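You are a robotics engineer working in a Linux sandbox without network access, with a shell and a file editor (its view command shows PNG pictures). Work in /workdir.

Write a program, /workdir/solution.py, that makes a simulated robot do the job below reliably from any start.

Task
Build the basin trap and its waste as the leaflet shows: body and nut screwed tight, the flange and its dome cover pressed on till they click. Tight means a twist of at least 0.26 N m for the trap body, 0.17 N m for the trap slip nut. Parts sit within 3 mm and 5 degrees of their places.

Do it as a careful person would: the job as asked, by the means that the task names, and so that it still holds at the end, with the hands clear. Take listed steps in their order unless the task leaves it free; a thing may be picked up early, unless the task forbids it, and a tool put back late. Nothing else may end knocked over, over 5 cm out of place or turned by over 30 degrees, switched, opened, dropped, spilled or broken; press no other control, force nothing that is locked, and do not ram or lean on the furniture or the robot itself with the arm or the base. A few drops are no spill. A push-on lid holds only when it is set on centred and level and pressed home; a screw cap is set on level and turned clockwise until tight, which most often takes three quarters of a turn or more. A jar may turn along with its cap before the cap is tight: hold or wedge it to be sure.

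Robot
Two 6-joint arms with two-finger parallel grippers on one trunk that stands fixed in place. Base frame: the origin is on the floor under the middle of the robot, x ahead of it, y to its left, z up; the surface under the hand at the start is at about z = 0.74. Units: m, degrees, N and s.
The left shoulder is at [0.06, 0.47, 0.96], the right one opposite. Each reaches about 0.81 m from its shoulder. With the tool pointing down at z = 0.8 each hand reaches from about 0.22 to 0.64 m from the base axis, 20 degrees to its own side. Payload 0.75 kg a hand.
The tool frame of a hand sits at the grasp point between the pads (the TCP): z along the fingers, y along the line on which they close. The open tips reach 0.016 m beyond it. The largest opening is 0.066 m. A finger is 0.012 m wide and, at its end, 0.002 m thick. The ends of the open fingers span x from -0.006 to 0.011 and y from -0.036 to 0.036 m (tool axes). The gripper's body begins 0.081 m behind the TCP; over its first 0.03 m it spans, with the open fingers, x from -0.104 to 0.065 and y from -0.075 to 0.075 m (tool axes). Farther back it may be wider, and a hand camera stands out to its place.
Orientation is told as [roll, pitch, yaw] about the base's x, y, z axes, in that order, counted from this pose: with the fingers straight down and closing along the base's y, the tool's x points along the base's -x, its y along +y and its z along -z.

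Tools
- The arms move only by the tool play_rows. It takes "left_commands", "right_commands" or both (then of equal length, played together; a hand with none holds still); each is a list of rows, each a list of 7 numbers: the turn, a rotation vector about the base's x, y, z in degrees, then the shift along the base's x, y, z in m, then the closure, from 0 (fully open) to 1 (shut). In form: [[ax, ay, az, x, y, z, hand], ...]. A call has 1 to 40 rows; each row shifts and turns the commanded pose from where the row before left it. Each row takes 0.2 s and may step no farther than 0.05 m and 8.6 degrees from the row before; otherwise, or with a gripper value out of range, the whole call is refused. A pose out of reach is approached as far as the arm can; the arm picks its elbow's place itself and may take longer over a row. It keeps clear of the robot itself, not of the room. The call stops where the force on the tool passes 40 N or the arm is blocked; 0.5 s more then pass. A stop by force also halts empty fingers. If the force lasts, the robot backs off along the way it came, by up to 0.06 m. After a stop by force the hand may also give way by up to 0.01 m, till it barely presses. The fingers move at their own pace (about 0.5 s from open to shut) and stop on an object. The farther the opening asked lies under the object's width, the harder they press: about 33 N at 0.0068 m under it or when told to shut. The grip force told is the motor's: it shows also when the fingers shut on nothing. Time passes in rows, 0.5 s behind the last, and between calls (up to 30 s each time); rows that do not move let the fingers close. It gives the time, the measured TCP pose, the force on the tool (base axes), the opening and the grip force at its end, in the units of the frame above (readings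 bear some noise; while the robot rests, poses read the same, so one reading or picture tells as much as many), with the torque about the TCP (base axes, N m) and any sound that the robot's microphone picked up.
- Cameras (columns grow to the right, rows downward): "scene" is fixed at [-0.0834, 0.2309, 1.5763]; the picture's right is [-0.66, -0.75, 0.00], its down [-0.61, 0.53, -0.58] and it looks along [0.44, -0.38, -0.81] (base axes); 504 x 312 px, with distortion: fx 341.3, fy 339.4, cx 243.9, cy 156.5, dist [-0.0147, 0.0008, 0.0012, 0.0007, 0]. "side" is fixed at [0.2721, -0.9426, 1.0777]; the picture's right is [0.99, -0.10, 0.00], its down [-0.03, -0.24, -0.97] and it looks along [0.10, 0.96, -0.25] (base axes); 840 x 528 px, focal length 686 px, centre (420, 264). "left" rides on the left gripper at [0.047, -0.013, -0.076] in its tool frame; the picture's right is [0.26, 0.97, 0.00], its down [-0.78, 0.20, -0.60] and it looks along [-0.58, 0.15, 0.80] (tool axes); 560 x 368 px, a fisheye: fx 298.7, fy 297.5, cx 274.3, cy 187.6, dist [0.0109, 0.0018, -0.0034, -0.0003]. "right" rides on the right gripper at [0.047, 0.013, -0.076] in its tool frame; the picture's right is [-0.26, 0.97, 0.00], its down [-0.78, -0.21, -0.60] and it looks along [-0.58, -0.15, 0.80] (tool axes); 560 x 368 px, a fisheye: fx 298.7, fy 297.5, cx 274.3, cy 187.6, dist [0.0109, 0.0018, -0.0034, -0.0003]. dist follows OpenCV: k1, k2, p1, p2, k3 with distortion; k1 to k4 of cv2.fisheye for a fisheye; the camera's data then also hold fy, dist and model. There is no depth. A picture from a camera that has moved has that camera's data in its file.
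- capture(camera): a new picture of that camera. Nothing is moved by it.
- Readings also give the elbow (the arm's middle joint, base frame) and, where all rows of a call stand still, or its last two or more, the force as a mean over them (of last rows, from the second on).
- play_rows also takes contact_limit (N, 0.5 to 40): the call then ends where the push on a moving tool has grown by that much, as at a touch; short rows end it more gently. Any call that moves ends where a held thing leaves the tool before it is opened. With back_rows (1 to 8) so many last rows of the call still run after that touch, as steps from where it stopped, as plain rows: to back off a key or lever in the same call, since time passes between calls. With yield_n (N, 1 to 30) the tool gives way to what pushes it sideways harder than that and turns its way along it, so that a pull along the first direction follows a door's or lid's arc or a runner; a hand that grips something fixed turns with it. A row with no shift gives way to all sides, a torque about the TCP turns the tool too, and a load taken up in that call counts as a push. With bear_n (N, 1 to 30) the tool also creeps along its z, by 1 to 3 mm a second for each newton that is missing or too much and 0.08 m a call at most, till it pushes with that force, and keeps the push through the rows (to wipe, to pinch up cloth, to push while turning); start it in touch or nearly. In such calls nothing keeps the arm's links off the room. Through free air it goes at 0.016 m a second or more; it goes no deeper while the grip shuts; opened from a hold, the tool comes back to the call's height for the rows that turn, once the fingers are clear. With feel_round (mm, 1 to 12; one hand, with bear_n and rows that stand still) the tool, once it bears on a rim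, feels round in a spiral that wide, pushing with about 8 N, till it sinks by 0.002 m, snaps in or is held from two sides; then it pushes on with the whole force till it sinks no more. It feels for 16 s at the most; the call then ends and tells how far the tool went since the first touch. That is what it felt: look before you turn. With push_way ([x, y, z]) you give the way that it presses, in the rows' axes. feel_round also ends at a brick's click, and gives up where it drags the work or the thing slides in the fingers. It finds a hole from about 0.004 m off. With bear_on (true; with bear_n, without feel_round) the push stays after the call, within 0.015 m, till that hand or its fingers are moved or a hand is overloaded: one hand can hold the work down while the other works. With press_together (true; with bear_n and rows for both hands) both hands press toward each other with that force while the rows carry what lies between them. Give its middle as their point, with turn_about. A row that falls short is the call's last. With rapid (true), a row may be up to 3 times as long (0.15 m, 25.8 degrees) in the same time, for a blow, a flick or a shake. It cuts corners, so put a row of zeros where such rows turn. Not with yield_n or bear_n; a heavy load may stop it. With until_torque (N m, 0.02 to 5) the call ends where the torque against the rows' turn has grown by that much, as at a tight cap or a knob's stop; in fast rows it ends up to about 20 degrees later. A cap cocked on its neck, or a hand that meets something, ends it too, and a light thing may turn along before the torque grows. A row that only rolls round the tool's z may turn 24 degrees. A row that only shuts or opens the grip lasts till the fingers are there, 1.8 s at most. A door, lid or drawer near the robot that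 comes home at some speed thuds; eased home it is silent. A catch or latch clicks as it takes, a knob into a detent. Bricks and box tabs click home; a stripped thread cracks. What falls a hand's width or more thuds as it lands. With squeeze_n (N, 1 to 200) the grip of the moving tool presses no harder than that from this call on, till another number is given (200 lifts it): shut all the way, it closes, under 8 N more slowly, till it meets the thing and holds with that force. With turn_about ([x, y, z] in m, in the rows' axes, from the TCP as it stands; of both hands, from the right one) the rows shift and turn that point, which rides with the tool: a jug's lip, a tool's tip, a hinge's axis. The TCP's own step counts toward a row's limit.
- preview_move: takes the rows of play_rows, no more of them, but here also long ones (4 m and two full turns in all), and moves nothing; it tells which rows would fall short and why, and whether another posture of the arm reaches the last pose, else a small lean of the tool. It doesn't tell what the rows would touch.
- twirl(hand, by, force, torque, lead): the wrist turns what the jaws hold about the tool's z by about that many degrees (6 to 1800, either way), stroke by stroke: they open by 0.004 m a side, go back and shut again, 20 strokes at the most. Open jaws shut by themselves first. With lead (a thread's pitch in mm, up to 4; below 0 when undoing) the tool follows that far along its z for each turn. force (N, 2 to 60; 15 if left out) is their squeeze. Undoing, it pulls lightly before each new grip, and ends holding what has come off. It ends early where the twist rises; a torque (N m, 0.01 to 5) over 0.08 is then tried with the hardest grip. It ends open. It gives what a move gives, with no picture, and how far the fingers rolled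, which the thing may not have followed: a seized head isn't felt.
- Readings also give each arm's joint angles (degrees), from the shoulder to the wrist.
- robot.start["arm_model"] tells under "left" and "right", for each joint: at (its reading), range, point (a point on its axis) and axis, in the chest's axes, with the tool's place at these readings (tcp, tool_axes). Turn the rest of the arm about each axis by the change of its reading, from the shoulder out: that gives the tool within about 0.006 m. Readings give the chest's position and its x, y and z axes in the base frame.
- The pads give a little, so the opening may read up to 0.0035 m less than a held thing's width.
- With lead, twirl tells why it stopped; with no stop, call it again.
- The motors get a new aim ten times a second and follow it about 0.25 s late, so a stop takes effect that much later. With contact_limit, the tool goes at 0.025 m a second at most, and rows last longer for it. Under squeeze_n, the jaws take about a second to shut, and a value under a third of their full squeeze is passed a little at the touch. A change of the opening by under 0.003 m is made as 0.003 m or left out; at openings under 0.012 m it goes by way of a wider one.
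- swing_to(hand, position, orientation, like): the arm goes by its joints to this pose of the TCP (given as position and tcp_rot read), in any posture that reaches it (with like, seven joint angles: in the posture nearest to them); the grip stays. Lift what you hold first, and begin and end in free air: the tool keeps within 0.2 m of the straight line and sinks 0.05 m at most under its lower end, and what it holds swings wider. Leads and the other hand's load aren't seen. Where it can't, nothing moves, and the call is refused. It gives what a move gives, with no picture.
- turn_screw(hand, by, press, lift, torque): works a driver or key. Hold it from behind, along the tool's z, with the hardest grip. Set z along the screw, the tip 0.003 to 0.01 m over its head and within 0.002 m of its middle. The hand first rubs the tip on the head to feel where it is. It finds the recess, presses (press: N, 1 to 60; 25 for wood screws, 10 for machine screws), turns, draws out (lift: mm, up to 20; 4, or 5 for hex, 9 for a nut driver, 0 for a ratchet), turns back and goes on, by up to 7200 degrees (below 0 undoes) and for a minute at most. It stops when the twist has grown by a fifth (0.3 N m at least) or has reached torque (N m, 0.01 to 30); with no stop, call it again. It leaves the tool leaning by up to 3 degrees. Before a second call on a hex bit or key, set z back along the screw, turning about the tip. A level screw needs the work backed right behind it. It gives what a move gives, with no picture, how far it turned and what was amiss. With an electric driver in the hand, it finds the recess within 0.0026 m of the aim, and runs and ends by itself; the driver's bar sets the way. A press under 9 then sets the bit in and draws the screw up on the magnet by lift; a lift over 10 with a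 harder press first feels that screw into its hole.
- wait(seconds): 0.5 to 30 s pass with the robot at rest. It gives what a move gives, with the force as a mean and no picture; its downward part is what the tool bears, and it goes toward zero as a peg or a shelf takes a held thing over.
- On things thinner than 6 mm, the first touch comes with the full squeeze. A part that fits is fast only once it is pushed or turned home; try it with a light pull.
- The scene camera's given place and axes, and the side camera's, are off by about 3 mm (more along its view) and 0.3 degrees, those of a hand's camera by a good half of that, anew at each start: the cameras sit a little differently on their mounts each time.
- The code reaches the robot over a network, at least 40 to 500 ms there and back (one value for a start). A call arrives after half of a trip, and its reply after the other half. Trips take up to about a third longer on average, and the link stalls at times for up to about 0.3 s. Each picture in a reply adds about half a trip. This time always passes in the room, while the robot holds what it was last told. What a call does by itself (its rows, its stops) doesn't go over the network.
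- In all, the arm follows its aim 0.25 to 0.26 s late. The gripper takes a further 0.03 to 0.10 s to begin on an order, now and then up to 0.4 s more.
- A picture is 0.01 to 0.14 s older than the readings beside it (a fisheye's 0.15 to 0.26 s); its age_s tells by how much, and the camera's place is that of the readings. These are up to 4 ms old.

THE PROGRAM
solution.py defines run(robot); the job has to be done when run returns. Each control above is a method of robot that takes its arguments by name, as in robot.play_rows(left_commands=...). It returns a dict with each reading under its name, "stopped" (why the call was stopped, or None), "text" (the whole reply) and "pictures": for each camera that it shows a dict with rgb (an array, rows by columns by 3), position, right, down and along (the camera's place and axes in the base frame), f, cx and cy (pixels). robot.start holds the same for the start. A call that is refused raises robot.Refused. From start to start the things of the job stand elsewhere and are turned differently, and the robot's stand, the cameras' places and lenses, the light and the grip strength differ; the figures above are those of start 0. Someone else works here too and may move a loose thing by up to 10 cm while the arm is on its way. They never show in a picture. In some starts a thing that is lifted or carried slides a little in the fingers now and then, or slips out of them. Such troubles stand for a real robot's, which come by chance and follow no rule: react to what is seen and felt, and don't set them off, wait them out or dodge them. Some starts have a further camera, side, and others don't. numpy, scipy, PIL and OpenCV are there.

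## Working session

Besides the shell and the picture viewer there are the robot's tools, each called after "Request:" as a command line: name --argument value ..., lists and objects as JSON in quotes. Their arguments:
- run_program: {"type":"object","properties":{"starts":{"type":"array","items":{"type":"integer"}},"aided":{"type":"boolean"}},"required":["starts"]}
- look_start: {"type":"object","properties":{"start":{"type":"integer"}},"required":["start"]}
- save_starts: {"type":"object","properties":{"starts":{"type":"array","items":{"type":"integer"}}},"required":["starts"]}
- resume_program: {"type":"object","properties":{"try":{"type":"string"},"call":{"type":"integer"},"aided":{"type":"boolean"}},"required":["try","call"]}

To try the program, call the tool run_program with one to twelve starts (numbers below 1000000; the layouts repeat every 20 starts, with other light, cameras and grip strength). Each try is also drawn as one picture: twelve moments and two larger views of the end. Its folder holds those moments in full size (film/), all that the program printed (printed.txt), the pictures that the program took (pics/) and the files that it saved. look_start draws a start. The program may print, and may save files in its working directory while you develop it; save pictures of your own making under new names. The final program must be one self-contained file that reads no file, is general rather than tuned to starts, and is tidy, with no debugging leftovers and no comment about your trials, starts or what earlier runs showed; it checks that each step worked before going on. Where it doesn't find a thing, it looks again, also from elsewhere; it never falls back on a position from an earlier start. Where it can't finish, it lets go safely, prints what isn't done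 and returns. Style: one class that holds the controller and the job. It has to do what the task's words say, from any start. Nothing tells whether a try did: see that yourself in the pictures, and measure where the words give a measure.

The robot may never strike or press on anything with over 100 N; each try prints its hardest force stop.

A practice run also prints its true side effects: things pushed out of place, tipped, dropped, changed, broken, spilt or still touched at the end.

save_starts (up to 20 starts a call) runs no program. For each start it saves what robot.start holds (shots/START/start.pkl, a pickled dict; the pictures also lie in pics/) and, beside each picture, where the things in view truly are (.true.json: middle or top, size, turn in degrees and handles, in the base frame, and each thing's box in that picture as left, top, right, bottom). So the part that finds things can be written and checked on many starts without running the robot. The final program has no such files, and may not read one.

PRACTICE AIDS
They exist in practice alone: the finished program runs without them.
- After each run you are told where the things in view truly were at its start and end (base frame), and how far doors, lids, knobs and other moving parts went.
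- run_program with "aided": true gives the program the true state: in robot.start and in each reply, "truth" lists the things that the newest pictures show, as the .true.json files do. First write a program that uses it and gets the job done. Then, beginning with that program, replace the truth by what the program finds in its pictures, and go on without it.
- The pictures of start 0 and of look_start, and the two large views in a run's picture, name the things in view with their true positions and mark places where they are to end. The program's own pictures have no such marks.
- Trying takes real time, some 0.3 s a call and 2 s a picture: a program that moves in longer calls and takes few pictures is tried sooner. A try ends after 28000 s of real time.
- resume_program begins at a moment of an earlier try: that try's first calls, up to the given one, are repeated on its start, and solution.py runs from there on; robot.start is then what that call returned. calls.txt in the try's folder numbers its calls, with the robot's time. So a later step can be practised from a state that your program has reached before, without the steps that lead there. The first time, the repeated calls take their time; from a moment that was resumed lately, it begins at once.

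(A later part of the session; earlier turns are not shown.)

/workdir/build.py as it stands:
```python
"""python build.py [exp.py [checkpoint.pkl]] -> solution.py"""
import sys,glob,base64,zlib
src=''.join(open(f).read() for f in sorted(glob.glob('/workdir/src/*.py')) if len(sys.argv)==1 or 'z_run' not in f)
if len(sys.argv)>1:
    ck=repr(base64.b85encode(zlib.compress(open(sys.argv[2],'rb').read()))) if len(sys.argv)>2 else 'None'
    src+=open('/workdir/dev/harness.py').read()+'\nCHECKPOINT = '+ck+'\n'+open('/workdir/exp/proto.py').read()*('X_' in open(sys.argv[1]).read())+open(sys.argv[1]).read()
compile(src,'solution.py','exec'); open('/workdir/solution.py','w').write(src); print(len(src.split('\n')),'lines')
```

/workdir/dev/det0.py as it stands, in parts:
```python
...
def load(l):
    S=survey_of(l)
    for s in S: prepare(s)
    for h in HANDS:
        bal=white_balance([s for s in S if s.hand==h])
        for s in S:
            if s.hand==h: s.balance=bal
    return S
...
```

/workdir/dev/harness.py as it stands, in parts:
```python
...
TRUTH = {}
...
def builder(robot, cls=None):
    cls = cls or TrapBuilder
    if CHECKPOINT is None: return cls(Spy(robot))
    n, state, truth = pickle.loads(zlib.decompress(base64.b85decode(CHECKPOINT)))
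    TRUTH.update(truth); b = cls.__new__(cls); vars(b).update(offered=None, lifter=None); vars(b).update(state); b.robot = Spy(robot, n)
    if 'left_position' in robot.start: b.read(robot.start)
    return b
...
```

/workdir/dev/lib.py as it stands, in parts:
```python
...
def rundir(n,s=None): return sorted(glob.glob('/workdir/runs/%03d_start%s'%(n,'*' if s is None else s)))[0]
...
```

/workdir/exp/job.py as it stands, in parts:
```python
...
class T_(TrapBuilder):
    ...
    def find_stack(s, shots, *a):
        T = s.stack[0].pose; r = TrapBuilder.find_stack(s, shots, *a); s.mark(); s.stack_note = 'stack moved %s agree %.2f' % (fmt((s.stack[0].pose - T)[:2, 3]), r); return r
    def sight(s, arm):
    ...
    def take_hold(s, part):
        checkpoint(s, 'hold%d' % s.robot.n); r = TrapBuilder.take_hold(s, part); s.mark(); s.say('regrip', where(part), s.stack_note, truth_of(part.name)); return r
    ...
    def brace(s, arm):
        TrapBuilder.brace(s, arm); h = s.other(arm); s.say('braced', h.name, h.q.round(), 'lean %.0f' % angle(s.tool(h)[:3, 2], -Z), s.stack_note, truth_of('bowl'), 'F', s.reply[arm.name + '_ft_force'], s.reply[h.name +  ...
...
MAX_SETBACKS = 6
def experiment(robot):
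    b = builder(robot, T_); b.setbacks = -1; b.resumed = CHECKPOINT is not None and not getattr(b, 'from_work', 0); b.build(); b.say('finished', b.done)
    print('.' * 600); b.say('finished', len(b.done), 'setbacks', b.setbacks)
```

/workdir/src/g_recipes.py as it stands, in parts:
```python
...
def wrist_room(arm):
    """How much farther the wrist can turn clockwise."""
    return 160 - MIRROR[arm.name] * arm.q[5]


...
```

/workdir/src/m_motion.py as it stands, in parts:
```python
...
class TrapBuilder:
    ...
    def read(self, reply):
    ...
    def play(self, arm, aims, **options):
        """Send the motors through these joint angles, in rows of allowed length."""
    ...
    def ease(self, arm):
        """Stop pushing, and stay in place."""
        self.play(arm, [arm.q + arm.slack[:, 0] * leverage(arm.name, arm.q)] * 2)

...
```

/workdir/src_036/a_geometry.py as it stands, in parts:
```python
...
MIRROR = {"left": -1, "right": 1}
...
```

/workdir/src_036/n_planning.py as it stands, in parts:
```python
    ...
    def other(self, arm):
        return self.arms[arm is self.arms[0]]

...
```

```bash
cd /workdir && grep -E "STEP|SETB|tighten|braced|lifted|regrip|inspect|lowered|SOUND" runs/038_start45/printed.txt | sed -E 's/stack moved //; s/\| true mid/T/' | cut -c1-1000
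```

```text
[304 754s] === STEP body
[327 806s]   lowered: left [1.0, 2.7, 1.7] in 4 push 3.0 F [-1.2, 0.2, 1.2]
[373 886s]   lowered: left [-0.2, -0.1, 0.6] in 5 push 9.0 F [-0.2, 0.5, 5.5]
[396 943s] regrip body at [-108.9, -83.0, 46.4] tilt 0.3 [-0.6, 1.2] agree 0.17  T [-119.0, -73.0, 88.0] tilt 0 z [47.0, 129.0]
[416 987s] regrip body at [-109.1, -82.7, 44.1] tilt 0.1 [0.2, 0.4] agree 0.18  T [-122.0, -83.0, 85.0] tilt 0 z [44.0, 126.0]
[434 1027s] regrip body at [-110.1, -81.0, 41.4] tilt 0.4 [-1.1, 1.5] agree 0.19  T [-119.0, -91.0, 82.0] tilt 0 z [41.0, 123.0]
[435 1030s] lifted bowl at [-110.3, -81.7, 53.5] tilt 0.0 gap 39.0
[445 1050s] braced right [  40.   54.   85.   89.   82. -136.] lean 80 [-0.1, -2.0] agree 0.25  T [-112.0, -81.0, 80.0] tilt 0 z [55.0, 105.0] F [-0.2, -0.4, -1.2] [0.3, 0.4, -1.0]
[515 1141s]   lowered: left [0.1, -0.4, 0.6] in 7 push 9.0 F [0.5, -1.3, 7.7]
[515 1141s] tighten left 153:0.06/0.8 150:0.02/0.8 147:0.07/0.6 144:0.07/1.0 140:0.07/0.4 138:0.07/1.1 135:0.03/0.6 132:0.07/0.7 129:0.05/0.8 126:0.04/0.8 123:0.07/0.7 120:0.05/0.9 117:0.07/0.9 114:0.05/1.1 111:0.05/0.5 108:0.02/0.9 105:0.07/1.1 102:0.08/0.8 99:0.08/0.9 96:0.07/0.6 93:0.05/0.9 89:0.04/0.4 87:0.02/0.7 84:0.05/0.8 81:0.10/0.8 78:0.08/1.0 75:0.08/0.7 72:0.06/0.9 69:0.02/0.7 66:0.03/0.8 62:0.06/0.4 59:0.03/0.4 57:0.05/0.7 54:0.02/0.6 51:0.07/0.6 48:0.07/0.7 45:0.04/0.7 42:0.04/0.6 39:0.05/0.6 36:0.06/0.5 33:0.06/0.6 30:0.06/0.8 27:0.04/0.5 24:0.08/0.9 21:0.07/0.5 18:0.05/0.5 15:0.07/0.8 11:0.09/0.4 9:0.00/0.6 6:0.14/0.6 4:0.49/2.2 4:0.45/2.0*
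[521 1153s] inspect body at [-110.2, -82.7, 39.7] tilt 0.2 (0.211, True) [-0.2, 0.6] agree 0.14  T [-107.0, -69.0, 81.0] tilt 0 z [40.0, 122.0]
[521 1153s] === STEP pipe
[559 1238s]   lowered: left [-0.4, 0.3, 0.3] in 8 push 0.0 F [0.5, -3.0, -0.1]
[568 1246s] inspect pipe at [-110.9, -82.5, 66.4] tilt 0.2 (0.221, True) [-0.6, 0.2] agree 0.17  T [-111.0, -82.0, 118.0] tilt 0 z [66.0, 171.0]
[568 1246s] === STEP washer
[596 1311s]   lowered: left [1.3, -0.7, -1.6] in 1 push 0.0 F [3.1, -5.5, 2.3]
[605 1319s] inspect washer at [-109.7, -82.5, 123.2] tilt 3.5 (0.19, True) [-0.2, 0.3] agree 0.22  T [-110.0, -82.0, 125.0] tilt 0 z [122.0, 129.0]
[605 1319s] === STEP ring
[643 1402s]   lowered: left [-1.3, 1.0, 0.6] in 4 push 0.0 F [-0.6, -0.7, 0.7]
[652 1412s] inspect ring at [-110.5, -82.2, 129.6] tilt 0.2 (0.178, True) [0.3, 0.0] agree 0.19  T [-111.0, -82.0, 130.0] tilt 0 z [129.0, 132.0]
[652 1412s] === STEP nut
[684 1485s]   lowered: left [-1.1, -1.3, -0.7] in 3 push 0.0 F [-1.8, -4.2, -1.8]
[693 1494s] inspect nut at [-111.3, -83.4, 121.9] tilt 0.9 (0.187, True) [0.1, -0.1] agree 0.11  T [-112.0, -82.0, 133.0] tilt 0 z [121.0, 145.0]
[703 1519s] regrip nut at [-111.0, -82.4, 120.8] tilt 1.3 [0.3, 0.8] agree 0.12  T [-111.0, -82.0, 133.0] tilt 0 z [121.0, 145.0]
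[723 1563s] regrip nut at [-111.9, -80.9, 118.1] tilt 1.0 [-0.8, 1.5] agree 0.12  T [-113.0, -81.0, 130.0] tilt 0 z [118.0, 143.0]
[740 1603s] regrip nut at [-112.4, -79.9, 115.9] tilt 0.8 [-0.4, 0.9] agree 0.13  T [-113.0, -79.0, 128.0] tilt 0 z [116.0, 140.0]
[759 1645s] regrip nut at [-113.4, -78.2, 113.1] tilt 0.7 [-0.9, 1.8] agree 0.13  T [-113.0, -78.0, 125.0] tilt 0 z [113.0, 138.0]
[760 1648s] lifted bowl at [-113.2, -77.9, 52.7] tilt 0.0 gap 49.0
[768 1664s] braced right [  41.   54.   85.   89.   82. -136.] lean 80 [1.7, -3.1] agree 0.18  T [-113.0, -78.0, 81.0] tilt 0 z [56.0, 106.0] F [0.7, 1.9, -2.6] [-1.5, -0.5, 0.7]
[851 1763s]   lowered: left [0.7, -0.3, -0.0] in 3 push 0.0 F [-1.5, 2.0, -2.8]
[851 1763s] tighten left 153:0.08/0.6 150:0.09/0.7 147:0.07/0.9 144:0.07/0.5 141:0.06/0.7 138:0.06/0.8 135:0.04/0.8 132:0.03/0.6 129:0.06/1.0 126:0.04/0.6 123:0.02/0.8 120:0.07/0.8 117:0.10/0.8 114:0.06/0.8 111:0.02/0.8 108:0.04/0.8 105:0.08/0.8 102:0.07/0.4 99:0.09/1.0 96:0.03/0.5 93:0.04/1.0 90:0.04/0.6 87:0.04/0.6 84:0.07/0.5 81:0.07/0.7 78:0.09/0.9 75:0.06/0.7 72:0.05/0.7 69:0.07/0.7 66:0.08/0.8 63:0.04/0.6 60:0.02/0.6 57:0.06/0.6 54:0.01/0.6 50:0.04/0.3 48:0.04/0.5 45:0.04/0.5 42:0.04/0.4 39:0.05/0.8 36:0.09/0.3 33:0.08/0.5 30:0.13/0.8 27:0.17/0.9 24:0.20/0.8 21:0.21/1.3 18:0.23/1.1 16:0.27/1.4 13:0.31/1.3 12:0.25/1.0* 10:0.36/1.6 9:0.29/1.2* 6:0.35/1.2 6:0.30/0.9* 2:0.07/0.2 -0:0.06/0.3 -3:0.31/1.2 -3:0.28/0.9* -5:0.35/1.4 -6:0.32/1.1*
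[857 1776s] inspect nut at [-112.0, -82.6, 112.8] tilt 1.3 (0.144, True) [0.3, -1.7] agree 0.08  T [-113.0, -82.0, 124.0] tilt 0 z [112.0, 136.0]
[857 1776s] === STEP flange
[870 1814s] SETBACK the arm was stopped: stopped in row 1 (right hand): the held thing left the tool; the commanded pose is now the measured one ['build_in', 'mount', 'fetch', 'pick', 'close_on', 'close_on', 'set_grip']
[899 1891s] === STEP flange
[911 1922s] SETBACK the fingers did not close on the flange as they should ['build_in', 'build_in', 'mount', 'fetch', 'pick', 'close_on', 'close_on']
[939 1997s] === STEP flange
[985 2092s]   lowered: left [0.8, 0.4, 1.3] in 9 push 9.0 F [0.3, 1.3, 5.2]
[994 2101s] inspect flange at [-111.8, -84.0, 155.6] tilt 2.0 (0.154, True) [0.3, 0.5] agree 0.16  T [-113.0, -84.0, 179.0] tilt 0 z [156.0, 202.0]
   [1009] SOUND ['heard: snap']
[1009 2141s]   lowered: left [0.1, 0.2, 5.5] in 5 push 12.0 F [-2.3, 1.7, 9.2]
[1012 2145s] === STEP basket
[1045 2209s]   lowered: left [0.2, -0.9, 0.4] in 6 push 3.0 F [1.3, -4.5, 5.5]
[1054 2225s] inspect basket at [-111.8, -83.4, 178.1] tilt 0.1 (0.146, True) [-0.3, 0.1] agree 0.17  T [-112.0, -84.0, 196.0] tilt 0 z [177.0, 216.0]
[1054 2225s] === STEP dome
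[1090 2300s]   lowered: left [0.6, 0.2, 1.0] in 4 push 9.0 F [2.1, 3.0, 12.9]
[1099 2308s] inspect dome at [-111.8, -83.5, 209.6] tilt 0.6 (0.178, True) [-0.6, 0.2] agree 0.15  T [-112.0, -83.0, 216.0] tilt 0 z [208.0, 223.0]
   [1113] SOUND ['heard: snap']
[1113 2348s]   lowered: left [-0.4, -0.6, 6.4] in 4 push 9.0 F [2.2, -4.8, 13.4]
```

```bash
cd /workdir && cat > dev/tq.py <<'E'
exec(open('/workdir/dev/lib.py').read())
n,s,a,b=map(int,sys.argv[1:5]); L=pickle.load(open(rundir(n,s)+'/log.pkl','rb'))
for name,kw,r,k in L:
    if a<=k<=b and name=='play_rows':
        h='left' if 'left_commands' in kw else 'right'; o='right' if h=='left' else 'left'
        R=np.array(kw[h+'_commands'])
        print(k,h[0],'turn %.1f'%R[:,2].sum(),'q5',r[h+'_joint angles'][6],'Tz',r[h+'_torque'][2],'gap %.1f'%(r[h+'_finger_gap']*1e3),r[h+'_grasp_force'],'F',r[h+'_ft_force'],'pos',np.array(r[h+'_position'])*1e3,'| Tz',r[o+'_torque'][2],'gap %.1f'%(r[o+'_finger_gap']*1e3),np.array(r[o+'_position'])*1e3)
E
python dev/tq.py 38 45 492 503; python dev/tq.py 38 45 806 843
```

```text
492 l turn -3.0 q5 14.8 Tz 0.07 gap 39.0 28.1 F [-0.1, 0.8, -1.6] pos [280.    5.9 930. ] | Tz -0.04 gap 54.3 [305.2  -3.6 838.2]
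493 l turn -3.0 q5 11.4 Tz 0.09 gap 39.0 27.8 F [-0.8, 2.3, -2.2] pos [280.1   5.9 930.1] | Tz -0.04 gap 54.3 [305.2  -3.5 838.3]
494 l turn -3.0 q5 8.6 Tz 0.0 gap 39.0 28.2 F [2.2, -2.0, -0.5] pos [280.2   6.  930.2] | Tz -0.07 gap 54.3 [305.2  -3.5 838.4]
495 l turn -3.0 q5 5.6 Tz 0.14 gap 39.0 28.2 F [1.7, -1.4, -0.4] pos [280.2   6.  930.2] | Tz -0.13 gap 54.3 [305.2  -3.5 838.5]
496 l turn -3.0 q5 4.2 Tz 0.49 gap 39.0 28.0 F [1.1, 1.3, -1.3] pos [280.3   6.1 930.3] | Tz -0.35 gap 54.3 [305.3  -3.4 838.6]
497 l turn 0.0 q5 4.1 Tz 0.46 gap 39.0 27.9 F [0.0, 1.3, -1.1] pos [280.4   6.2 930.7] | Tz -0.39 gap 54.3 [305.4  -3.3 838.7]
498 l turn 0.0 q5 4.1 Tz 0.45 gap 39.0 27.6 F [-0.3, 1.0, -1.4] pos [280.4   6.2 930.8] | Tz -0.32 gap 54.3 [305.5  -3.2 838.8]
499 l turn 0.0 q5 4.0 Tz 0.41 gap 39.0 28.2 F [-0.5, 1.1, -2.1] pos [280.5   6.2 930.9] | Tz -0.27 gap 54.3 [305.5  -3.3 839. ]
500 l turn 0.0 q5 4.0 Tz 0.42 gap 39.0 28.1 F [-1.0, 0.8, -1.5] pos [280.5   6.3 930.9] | Tz -0.31 gap 54.3 [305.6  -3.3 839. ]
501 l turn 1.6 q5 3.9 Tz 0.18 gap 39.0 27.7 F [2.1, -3.2, 1.5] pos [280.7   6.3 930.9] | Tz -0.15 gap 54.3 [305.6  -3.3 839. ]
502 r turn 0.0 q5 -135.8 Tz -0.21 gap 54.3 18.8 F [0.3, -1.3, -0.3] pos [305.7  -3.5 838.9] | Tz 0.14 gap 39.0 [280.8   6.2 930.8]
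503 r turn 0.0 q5 -135.9 Tz -0.05 gap 66.0 0.1 F [-0.2, 0.6, 0.2] pos [305.8  -3.5 838.9] | Tz -0.01 gap 39.0 [280.8   5.9 930.7]
806 l turn -3.0 q5 41.5 Tz 0.04 gap 48.9 27.7 F [2.3, -3.9, -0.2] pos [279.6   9.4 940.8] | Tz -0.01 gap 55.1 [303.9  -0.5 838.8]
807 l turn -3.0 q5 38.9 Tz 0.05 gap 48.9 28.5 F [-1.0, 1.2, -3.7] pos [279.5   9.5 940.9] | Tz -0.06 gap 55.1 [303.9  -0.4 838.8]
808 l turn -3.0 q5 35.5 Tz 0.09 gap 48.9 27.8 F [1.5, -4.0, -0.4] pos [279.5   9.5 940.9] | Tz -0.06 gap 55.1 [303.9  -0.4 838.9]
809 l turn -3.0 q5 32.7 Tz 0.08 gap 48.9 28.2 F [1.7, -3.6, -0.2] pos [279.4   9.5 940.8] | Tz -0.09 gap 55.1 [303.9  -0.4 838.8]
810 l turn -3.0 q5 30.0 Tz 0.13 gap 48.9 27.6 F [-0.2, -0.1, -3.3] pos [279.4   9.5 940.9] | Tz -0.12 gap 55.1 [303.9  -0.3 838.9]
811 l turn -3.0 q5 27.1 Tz 0.17 gap 48.9 27.8 F [1.2, 0.4, -2.1] pos [279.4   9.5 941. ] | Tz -0.16 gap 55.1 [303.9  -0.3 839. ]
812 l turn -3.0 q5 24.0 Tz 0.2 gap 48.9 27.7 F [1.8, -4.2, 0.3] pos [279.4   9.5 941. ] | Tz -0.15 gap 55.1 [303.9  -0.3 839. ]
813 l turn -3.0 q5 21.4 Tz 0.21 gap 48.9 28.2 F [-0.4, 1.3, -2.7] pos [279.4   9.7 941. ] | Tz -0.16 gap 55.1 [303.9  -0.2 839.1]
814 l turn -3.0 q5 18.3 Tz 0.23 gap 48.9 28.2 F [1.0, -3.0, -0.4] pos [279.5   9.7 941. ] | Tz -0.22 gap 55.1 [304.   -0.2 839.1]
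815 l turn -3.0 q5 15.6 Tz 0.27 gap 48.6 27.1 F [-0.3, 2.2, -4.1] pos [279.2  10.3 941.1] | Tz -0.2 gap 55.1 [304.1  -0.  839.5]
816 l turn -3.0 q5 12.5 Tz 0.31 gap 48.6 27.2 F [1.9, -2.7, 0.9] pos [280.2   9.6 941.1] | Tz -0.26 gap 55.1 [305.1  -0.7 839.5]
817 l turn 0.0 q5 12.4 Tz 0.27 gap 48.6 27.0 F [1.9, -3.5, 1.7] pos [280.2   9.6 941. ] | Tz -0.24 gap 55.1 [305.1  -0.7 839.4]
818 l turn 0.0 q5 12.4 Tz 0.24 gap 48.6 27.2 F [1.7, -3.9, 1.4] pos [280.2   9.5 940.9] | Tz -0.2 gap 55.1 [305.1  -0.8 839.4]
819 l turn 0.0 q5 12.3 Tz 0.24 gap 48.6 26.8 F [1.0, -3.6, 0.4] pos [280.2   9.5 940.8] | Tz -0.2 gap 55.1 [305.1  -0.8 839.3]
820 l turn 0.0 q5 12.2 Tz 0.21 gap 48.6 27.0 F [1.8, -2.3, 0.6] pos [280.2   9.5 940.8] | Tz -0.22 gap 55.1 [305.1  -0.8 839.3]
821 l turn -3.0 q5 9.8 Tz 0.36 gap 48.6 27.6 F [-0.9, 1.5, -2.5] pos [280.2   9.7 940.9] | Tz -0.25 gap 55.0 [305.1  -0.7 839.3]
822 l turn 0.0 q5 9.7 Tz 0.3 gap 48.6 26.6 F [-0.4, 1.0, -4.0] pos [280.2   9.7 941. ] | Tz -0.27 gap 55.0 [305.1  -0.6 839.4]
823 l turn 0.0 q5 9.6 Tz 0.26 gap 48.6 27.0 F [-0.2, 1.9, -2.7] pos [280.2   9.8 941. ] | Tz -0.21 gap 55.0 [305.1  -0.6 839.5]
824 l turn 0.0 q5 9.5 Tz 0.28 gap 48.6 27.0 F [-0.5, 1.9, -3.5] pos [280.2   9.8 941.1] | Tz -0.23 gap 55.0 [305.1  -0.6 839.6]
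825 l turn 0.0 q5 9.4 Tz 0.23 gap 48.6 26.9 F [-0.9, 1.4, -3.0] pos [280.2   9.8 941.2] | Tz -0.2 gap 55.0 [305.2  -0.5 839.7]
826 l turn -3.0 q5 6.4 Tz 0.35 gap 48.6 26.9 F [-0.3, -1.2, -1.3] pos [280.   10.1 941.3] | Tz -0.32 gap 55.0 [305.2  -0.5 839.8]
827 l turn 0.0 q5 6.3 Tz 0.31 gap 48.6 27.0 F [0.9, -0.7, -0.5] pos [280.   10.1 941.3] | Tz -0.29 gap 55.0 [305.2  -0.5 839.8]
828 l turn 0.0 q5 6.2 Tz 0.28 gap 48.6 26.6 F [0.2, -0.2, -1.5] pos [280.1  10.1 941.3] | Tz -0.26 gap 55.0 [305.2  -0.5 839.8]
829 l turn 0.0 q5 6.1 Tz 0.28 gap 48.6 26.7 F [0.3, -0.7, -1.2] pos [280.1  10.1 941.3] | Tz -0.27 gap 55.0 [305.2  -0.5 839.8]
830 l turn 0.0 q5 6.0 Tz 0.26 gap 48.6 26.8 F [-0.5, -0.8, -1.8] pos [280.1  10.1 941.3] | Tz -0.27 gap 55.0 [305.2  -0.5 839.8]
831 l turn -3.0 q5 2.4 Tz 0.07 gap 48.6 27.2 F [1.2, -1.9, -1.9] pos [280.   10.1 941.3] | Tz -0.13 gap 55.0 [305.2  -0.5 839.8]
832 l turn -3.0 q5 -0.5 Tz 0.06 gap 48.6 26.8 F [1.1, -1.5, 0.4] pos [280.   10.1 941.2] | Tz -0.04 gap 55.0 [305.1  -0.5 839.8]
833 l turn -3.0 q5 -2.6 Tz 0.31 gap 48.6 27.3 F [-0.4, 1.3, -3.2] pos [279.7  10.2 941.2] | Tz -0.27 gap 55.0 [305.   -0.5 839.8]
834 l turn 0.0 q5 -2.7 Tz 0.28 gap 48.6 26.7 F [-0.6, 0.8, -4.4] pos [279.7  10.2 941.2] | Tz -0.25 gap 55.0 [305.1  -0.4 839.9]
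835 l turn 0.0 q5 -2.8 Tz 0.31 gap 48.6 27.2 F [-0.1, 1.2, -3.2] pos [279.7  10.2 941.3] | Tz -0.26 gap 55.0 [305.1  -0.4 840. ]
836 l turn 0.0 q5 -2.8 Tz 0.27 gap 48.6 26.7 F [-0.3, 0.9, -2.9] pos [279.7  10.2 941.4] | Tz -0.23 gap 55.0 [305.1  -0.3 840. ]
837 l turn 0.0 q5 -2.9 Tz 0.24 gap 48.6 26.5 F [-0.6, 2.0, -3.4] pos [279.7  10.2 941.4] | Tz -0.27 gap 55.0 [305.   -0.3 840.1]
838 l turn -3.0 q5 -5.4 Tz 0.35 gap 48.6 26.7 F [1.1, -3.5, 0.6] pos [280.   10.2 941.3] | Tz -0.25 gap 55.0 [305.1  -0.4 840. ]
839 l turn 0.0 q5 -5.5 Tz 0.33 gap 48.6 26.9 F [0.7, -4.1, -0.2] pos [280.   10.2 941.3] | Tz -0.23 gap 55.0 [305.   -0.4 840. ]
840 l turn 0.0 q5 -5.6 Tz 0.3 gap 48.6 27.1 F [1.3, -4.0, 0.1] pos [280.   10.2 941.2] | Tz -0.2 gap 55.0 [305.   -0.4 839.9]
841 l turn 0.0 q5 -5.7 Tz 0.3 gap 48.6 26.9 F [1.9, -3.9, 0.1] pos [279.9  10.3 941.1] | Tz -0.18 gap 55.0 [304.9  -0.4 839.8]
842 l turn 0.0 q5 -5.8 Tz 0.3 gap 48.6 26.1 F [1.3, -2.9, -0.7] pos [279.9  10.3 941.1] | Tz -0.15 gap 55.0 [304.9  -0.4 839.8]
843 l turn 1.2 q5 -5.9 Tz 0.05 gap 48.6 27.0 F [2.6, -6.6, 3.8] pos [279.9  10.2 940.7] | Tz 0.0 gap 55.0 [304.7  -0.7 839.2]
```

```bash
cd /workdir && grep "checkpoint hold" runs/038_start45/printed.txt; python - <<'E'
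s=open('/workdir/exp/job.py').read()
s=s[:s.index('def experiment(')]+'''
def experiment(robot):
    b = builder(robot, T_); part = b.parts['nut']
    arm = b.take_hold(part); b.brace(arm); h = b.other(arm); side = MIRROR[arm.name]
    def yaws():
        for a in b.arms: b.robot.capture(camera=a.name)
        return ' '.join('%s %s' % (n, TRUTH[n]['yaw']) for n in ('nut', 'body', 'bowl')) + ' z %s' % TRUTH['nut']['foot_top_z'][0]
    def step(d, show):
        b.play(arm, [arm.aim + np.eye(6)[5] * side * d] * 2); t = b.reply[arm.name + '_torque'][2]
        if show: print('%.1f T %.2f / %.2f gap %.1f' % (arm.q[5], t, b.reply[h.name + '_torque'][2], arm.gap * 1e3), yaws())
        return t
    print('start', arm.q[5], yaws())
    while step(4, False) < 0.13 and wrist_room(arm) > 80: pass
    for k in range(26):
        t = step(2, True)
        if t > 0.5: break
    b.ease(arm); print('eased', yaws())
    for k in range(3): step(1, True)
    print('back')
    for k in range(14): step(-1.5, True)
    print('.' * 1000)
'''
open('/workdir/exp/t1.py','w').write(s)
E
python build.py exp/t1.py $(ls runs/038_start45/ck_hold7[45]*.pkl | tail -1); ls runs/038_start45/ck_hold*
```

```text
checkpoint hold386 call 386
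checkpoint hold406 call 406
checkpoint hold426 call 426
checkpoint hold693 call 693
checkpoint hold713 call 713
checkpoint hold733 call 733
checkpoint hold750 call 750
2272 lines
runs/038_start45/ck_hold386.pkl
runs/038_start45/ck_hold406.pkl
runs/038_start45/ck_hold426.pkl
runs/038_start45/ck_hold693.pkl
runs/038_start45/ck_hold713.pkl
runs/038_start45/ck_hold733.pkl
runs/038_start45/ck_hold750.pkl
```

Request:
resume_program --try "038_start45" --call 750 --aided true

```text
start 45: the program ran to its end; ended at 1801 s after 212 calls; force stops 0; side effects: bt bowl is still touched; bt nut is still touched; picture: runs/039_start45/film.png
truly, at the start (base frame, m): trap bowl middle [0.337, 0.111, 0.773], turned -30.0 degrees; large trap seal middle [0.32, 0.211, 0.757], turned -91.0 degrees; trap inlet pipe middle [0.542, 0.125, 0.8], turned 81.0 degrees; trap cone washer middle [0.387, 0.311, 0.758], turned -91.0 degrees; trap slip ring middle [0.307, 0.312, 0.756], turned -91.0 degrees; hair catcher basket middle [0.458, 0.16, 0.767], turned 24.0 degrees; trap body middle [0.485, -0.065, 0.789], turned -91.0 degrees; trap slip nut middle [0.388, -0.009, 0.76], turned 89.0 degrees; basin waste flange middle [0.416, -0.221, 0.764], turned 44.0 degrees; waste dome cover middle [0.405, -0.111, 0.755], turned 176.0 degrees; teal work board middle [0.393, 0.085, 0.753], turned -91.0 degrees
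truly, at the end (base frame, m): trap bowl middle [0.28, 0.009, 0.835], turned -155.0 degrees; large trap seal middle [0.279, 0.009, 0.848], turned 70.0 degrees; trap inlet pipe middle [0.279, 0.01, 0.928], turned -74.0 degrees; trap cone washer middle [0.279, 0.01, 0.935], turned 88.0 degrees; trap slip ring middle [0.279, 0.011, 0.94], turned -55.0 degrees; hair catcher basket middle [0.458, 0.16, 0.767], turned 24.0 degrees; trap body middle [0.289, 0.001, 0.891], turned -43.0 degrees; trap slip nut middle [0.279, 0.01, 0.936], turned -3.0 degrees; basin waste flange middle [0.416, -0.221, 0.764], turned 44.0 degrees; waste dome cover middle [0.405, -0.111, 0.755], turned 176.0 degrees; teal work board middle [0.393, 0.085, 0.753], turned -91.0 degrees; basin trap leaflet middle [0.694, 0.023, 0.873], turned -90.0 degrees
truly, parts that move: heated towel rail switch slides from 0 (shut) to 13 (open) mm: 0 at the start, 0 to 0 on the way, 0 at the end
gap 49.9 nut -17.0 body -43.0 bowl -155.0 z 0.922
-133.5 T 0.06 / 0.02 gap 49.9 nut -19.0 body -43.0 bowl -155.0 z 0.922
-135.4 T 0.04 / 0.00 gap 49.9 nut -21.0 body -43.0 bowl -155.0 z 0.922
eased nut -21.0 body -43.0 bowl -155.0 z 0.922
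-135.7 T 0.04 / -0.01 gap 49.9 nut -21.0 body -43.0 bowl -155.0 z 0.923
-136.6 T 0.05 / -0.02 gap 49.9 nut -22.0 body -43.0 bowl -155.0 z 0.923
-137.9 T 0.03 / 0.00 gap 49.9 nut -23.0 body -43.0 bowl -155.0 z 0.923
back
-136.9 T -0.05 / 0.01 gap 49.9 nut -22.0 body -43.0 bowl -155.0 z 0.923
-135.7 T -0.01 / 0.03 gap 49.9 nut -21.0 body -43.0 bowl -155.0 z 0.923
-134.1 T -0.05 / 0.05 gap 49.9 nut -19.0 body -43.0 bowl -155.0 z 0.923
-132.5 T -0.07 / 0.07 gap 49.9 nut -18.0 body -43.0 bowl -155.0 z 0.923
-131.2 T -0.06 / 0.07 gap 49.9 nut -17.0 body -43.0 bowl -155.0 z 0.923
-129.6 T -0.03 / 0.05 gap 49.9 nut -15.0 body -43.0 bowl -155.0 z 0.923
-128.5 T -0.03 / 0.01 gap 49.9 nut -14.0 body -43.0 bowl -155.0 z 0.923
-126.7 T -0.06 / 0.04 gap 49.9 nut -12.0 body -43.0 bowl -155.0 z 0.923
-125.5 T -0.07 / 0.03 gap 49.9 nut -11.0 body -43.0 bowl -155.0 z 0.923
-124.0 T -0.08 / 0.01 gap 49.9 nut -9.0 body -43.0 bowl -155.0 z 0.923
-122.4 T -0.07 / 0.04 gap 49.9 nut -8.0 body -43.0 bowl -155.0 z 0.923
-120.8 T -0.07 / 0.05 gap 49.9 nut -6.0 body -43.0 bowl -155.0 z 0.923
-119.2 T -0.08 / 0.03 gap 49.9 nut -4.0 body -43.0 bowl -155.0 z 0.923
-117.6 T -0.10 / 0.04 gap 49.9 nut -3.0 body -43.0 bowl -155.0 z 0.923
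........................................................................................................................................................................................................................................................................................................................................................................................................................................................................................................................................................................................................................................................................................................................................................................................................................................................................................................................................................................................................................................
cpu 3.8 MB 140 calls 213 pictures 92
```

```bash
cd /workdir && cut -c1-160 runs/039_start45/printed.txt | head -70
```

```text
checkpoint hold750 call 750
[756 1641s]   settled [-0.3, -0.0, 0.3] in 2
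[758 1644s] closed gap 49.9
[758 1644s] regrip nut at [-113.3, -78.7, 114.9] tilt 1.0 stack moved [-1.0, 1.5] agree 0.06  | true mid [-114.0, -78.0, 128.0] tilt 0 z [116.0, 140.0]
[759 1647s] lifted bowl at [-113.4, -77.8, 54.4] tilt 0.0 gap 49.9
[766 1662s]   settled [-0.1, -0.3, -1.1] in 2
[768 1665s] closed gap 54.3
[768 1665s] braced right [  41.   54.   85.   90.   82. -136.] lean 80 stack moved [-0.7, -0.3] agree 0.06  | true mid [-113.0, -79.0, 82.0] tilt 0 z [57.0, 108
start 156.02222718130176 nut -90.0 body -43.0 bowl -155.0 z 0.921
-85.2 T 0.08 / -0.05 gap 49.9 nut 29.0 body -43.0 bowl -155.0 z 0.922
-87.5 T 0.08 / -0.14 gap 49.9 nut 27.0 body -43.0 bowl -155.0 z 0.923
-89.4 T 0.03 / -0.05 gap 49.9 nut 25.0 body -43.0 bowl -155.0 z 0.923
-91.2 T 0.07 / -0.05 gap 49.9 nut 23.0 body -43.0 bowl -155.0 z 0.923
-93.6 T 0.07 / -0.01 gap 49.9 nut 21.0 body -43.0 bowl -155.0 z 0.922
-95.3 T 0.08 / -0.02 gap 49.9 nut 19.0 body -43.0 bowl -155.0 z 0.923
-97.4 T 0.07 / -0.08 gap 49.9 nut 17.0 body -43.0 bowl -155.0 z 0.923
-99.4 T 0.05 / -0.06 gap 49.9 nut 15.0 body -43.0 bowl -155.0 z 0.923
-101.6 T 0.05 / -0.06 gap 49.9 nut 13.0 body -43.0 bowl -155.0 z 0.923
-103.6 T 0.06 / -0.05 gap 49.9 nut 11.0 body -43.0 bowl -155.0 z 0.923
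-105.4 T 0.07 / -0.12 gap 49.9 nut 9.0 body -43.0 bowl -155.0 z 0.923
-107.3 T 0.04 / -0.05 gap 49.9 nut 7.0 body -43.0 bowl -155.0 z 0.923
-109.8 T 0.03 / -0.05 gap 49.9 nut 5.0 body -43.0 bowl -155.0 z 0.923
-111.2 T 0.07 / -0.03 gap 49.9 nut 3.0 body -43.0 bowl -155.0 z 0.923
-113.4 T 0.06 / 0.00 gap 49.9 nut 1.0 body -43.0 bowl -155.0 z 0.923
-115.5 T 0.05 / -0.06 gap 49.9 nut -1.0 body -43.0 bowl -155.0 z 0.923
-117.5 T 0.04 / -0.04 gap 49.9 nut -3.0 body -43.0 bowl -155.0 z 0.923
-119.4 T 0.06 / -0.05 gap 49.9 nut -5.0 body -43.0 bowl -155.0 z 0.923
-121.5 T 0.06 / -0.04 gap 49.9 nut -7.0 body -43.0 bowl -155.0 z 0.923
-123.4 T 0.06 / 0.02 gap 49.9 nut -9.0 body -43.0 bowl -155.0 z 0.923
-125.2 T 0.09 / 0.00 gap 49.9 nut -11.0 body -43.0 bowl -155.0 z 0.923
-127.3 T 0.09 / 0.00 gap 49.9 nut -13.0 body -43.0 bowl -155.0 z 0.922
-129.6 T 0.06 / -0.01 gap 49.9 nut -15.0 body -43.0 bowl -155.0 z 0.923
-131.3 T 0.05 / -0.02 gap 49.9 nut -17.0 body -43.0 bowl -155.0 z 0.922
-133.5 T 0.06 / 0.02 gap 49.9 nut -19.0 body -43.0 bowl -155.0 z 0.922
-135.4 T 0.04 / 0.00 gap 49.9 nut -21.0 body -43.0 bowl -155.0 z 0.922
eased nut -21.0 body -43.0 bowl -155.0 z 0.922
-135.7 T 0.04 / -0.01 gap 49.9 nut -21.0 body -43.0 bowl -155.0 z 0.923
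-136.6 T 0.05 / -0.02 gap 49.9 nut -22.0 body -43.0 bowl -155.0 z 0.923
-137.9 T 0.03 / 0.00 gap 49.9 nut -23.0 body -43.0 bowl -155.0 z 0.923
back
-136.9 T -0.05 / 0.01 gap 49.9 nut -22.0 body -43.0 bowl -155.0 z 0.923
-135.7 T -0.01 / 0.03 gap 49.9 nut -21.0 body -43.0 bowl -155.0 z 0.923
-134.1 T -0.05 / 0.05 gap 49.9 nut -19.0 body -43.0 bowl -155.0 z 0.923
-132.5 T -0.07 / 0.07 gap 49.9 nut -18.0 body -43.0 bowl -155.0 z 0.923
-131.2 T -0.06 / 0.07 gap 49.9 nut -17.0 body -43.0 bowl -155.0 z 0.923
-129.6 T -0.03 / 0.05 gap 49.9 nut -15.0 body -43.0 bowl -155.0 z 0.923
-128.5 T -0.03 / 0.01 gap 49.9 nut -14.0 body -43.0 bowl -155.0 z 0.923
-126.7 T -0.06 / 0.04 gap 49.9 nut -12.0 body -43.0 bowl -155.0 z 0.923
-125.5 T -0.07 / 0.03 gap 49.9 nut -11.0 body -43.0 bowl -155.0 z 0.923
-124.0 T -0.08 / 0.01 gap 49.9 nut -9.0 body -43.0 bowl -155.0 z 0.923
-122.4 T -0.07 / 0.04 gap 49.9 nut -8.0 body -43.0 bowl -155.0 z 0.923
-120.8 T -0.07 / 0.05 gap 49.9 nut -6.0 body -43.0 bowl -155.0 z 0.923
-119.2 T -0.08 / 0.03 gap 49.9 nut -4.0 body -43.0 bowl -155.0 z 0.923
-117.6 T -0.10 / 0.04 gap 49.9 nut -3.0 body -43.0 bowl -155.0 z 0.923
................................................................................................................................................................
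cpu 3.8 MB 140 calls 213 pictures 92
```

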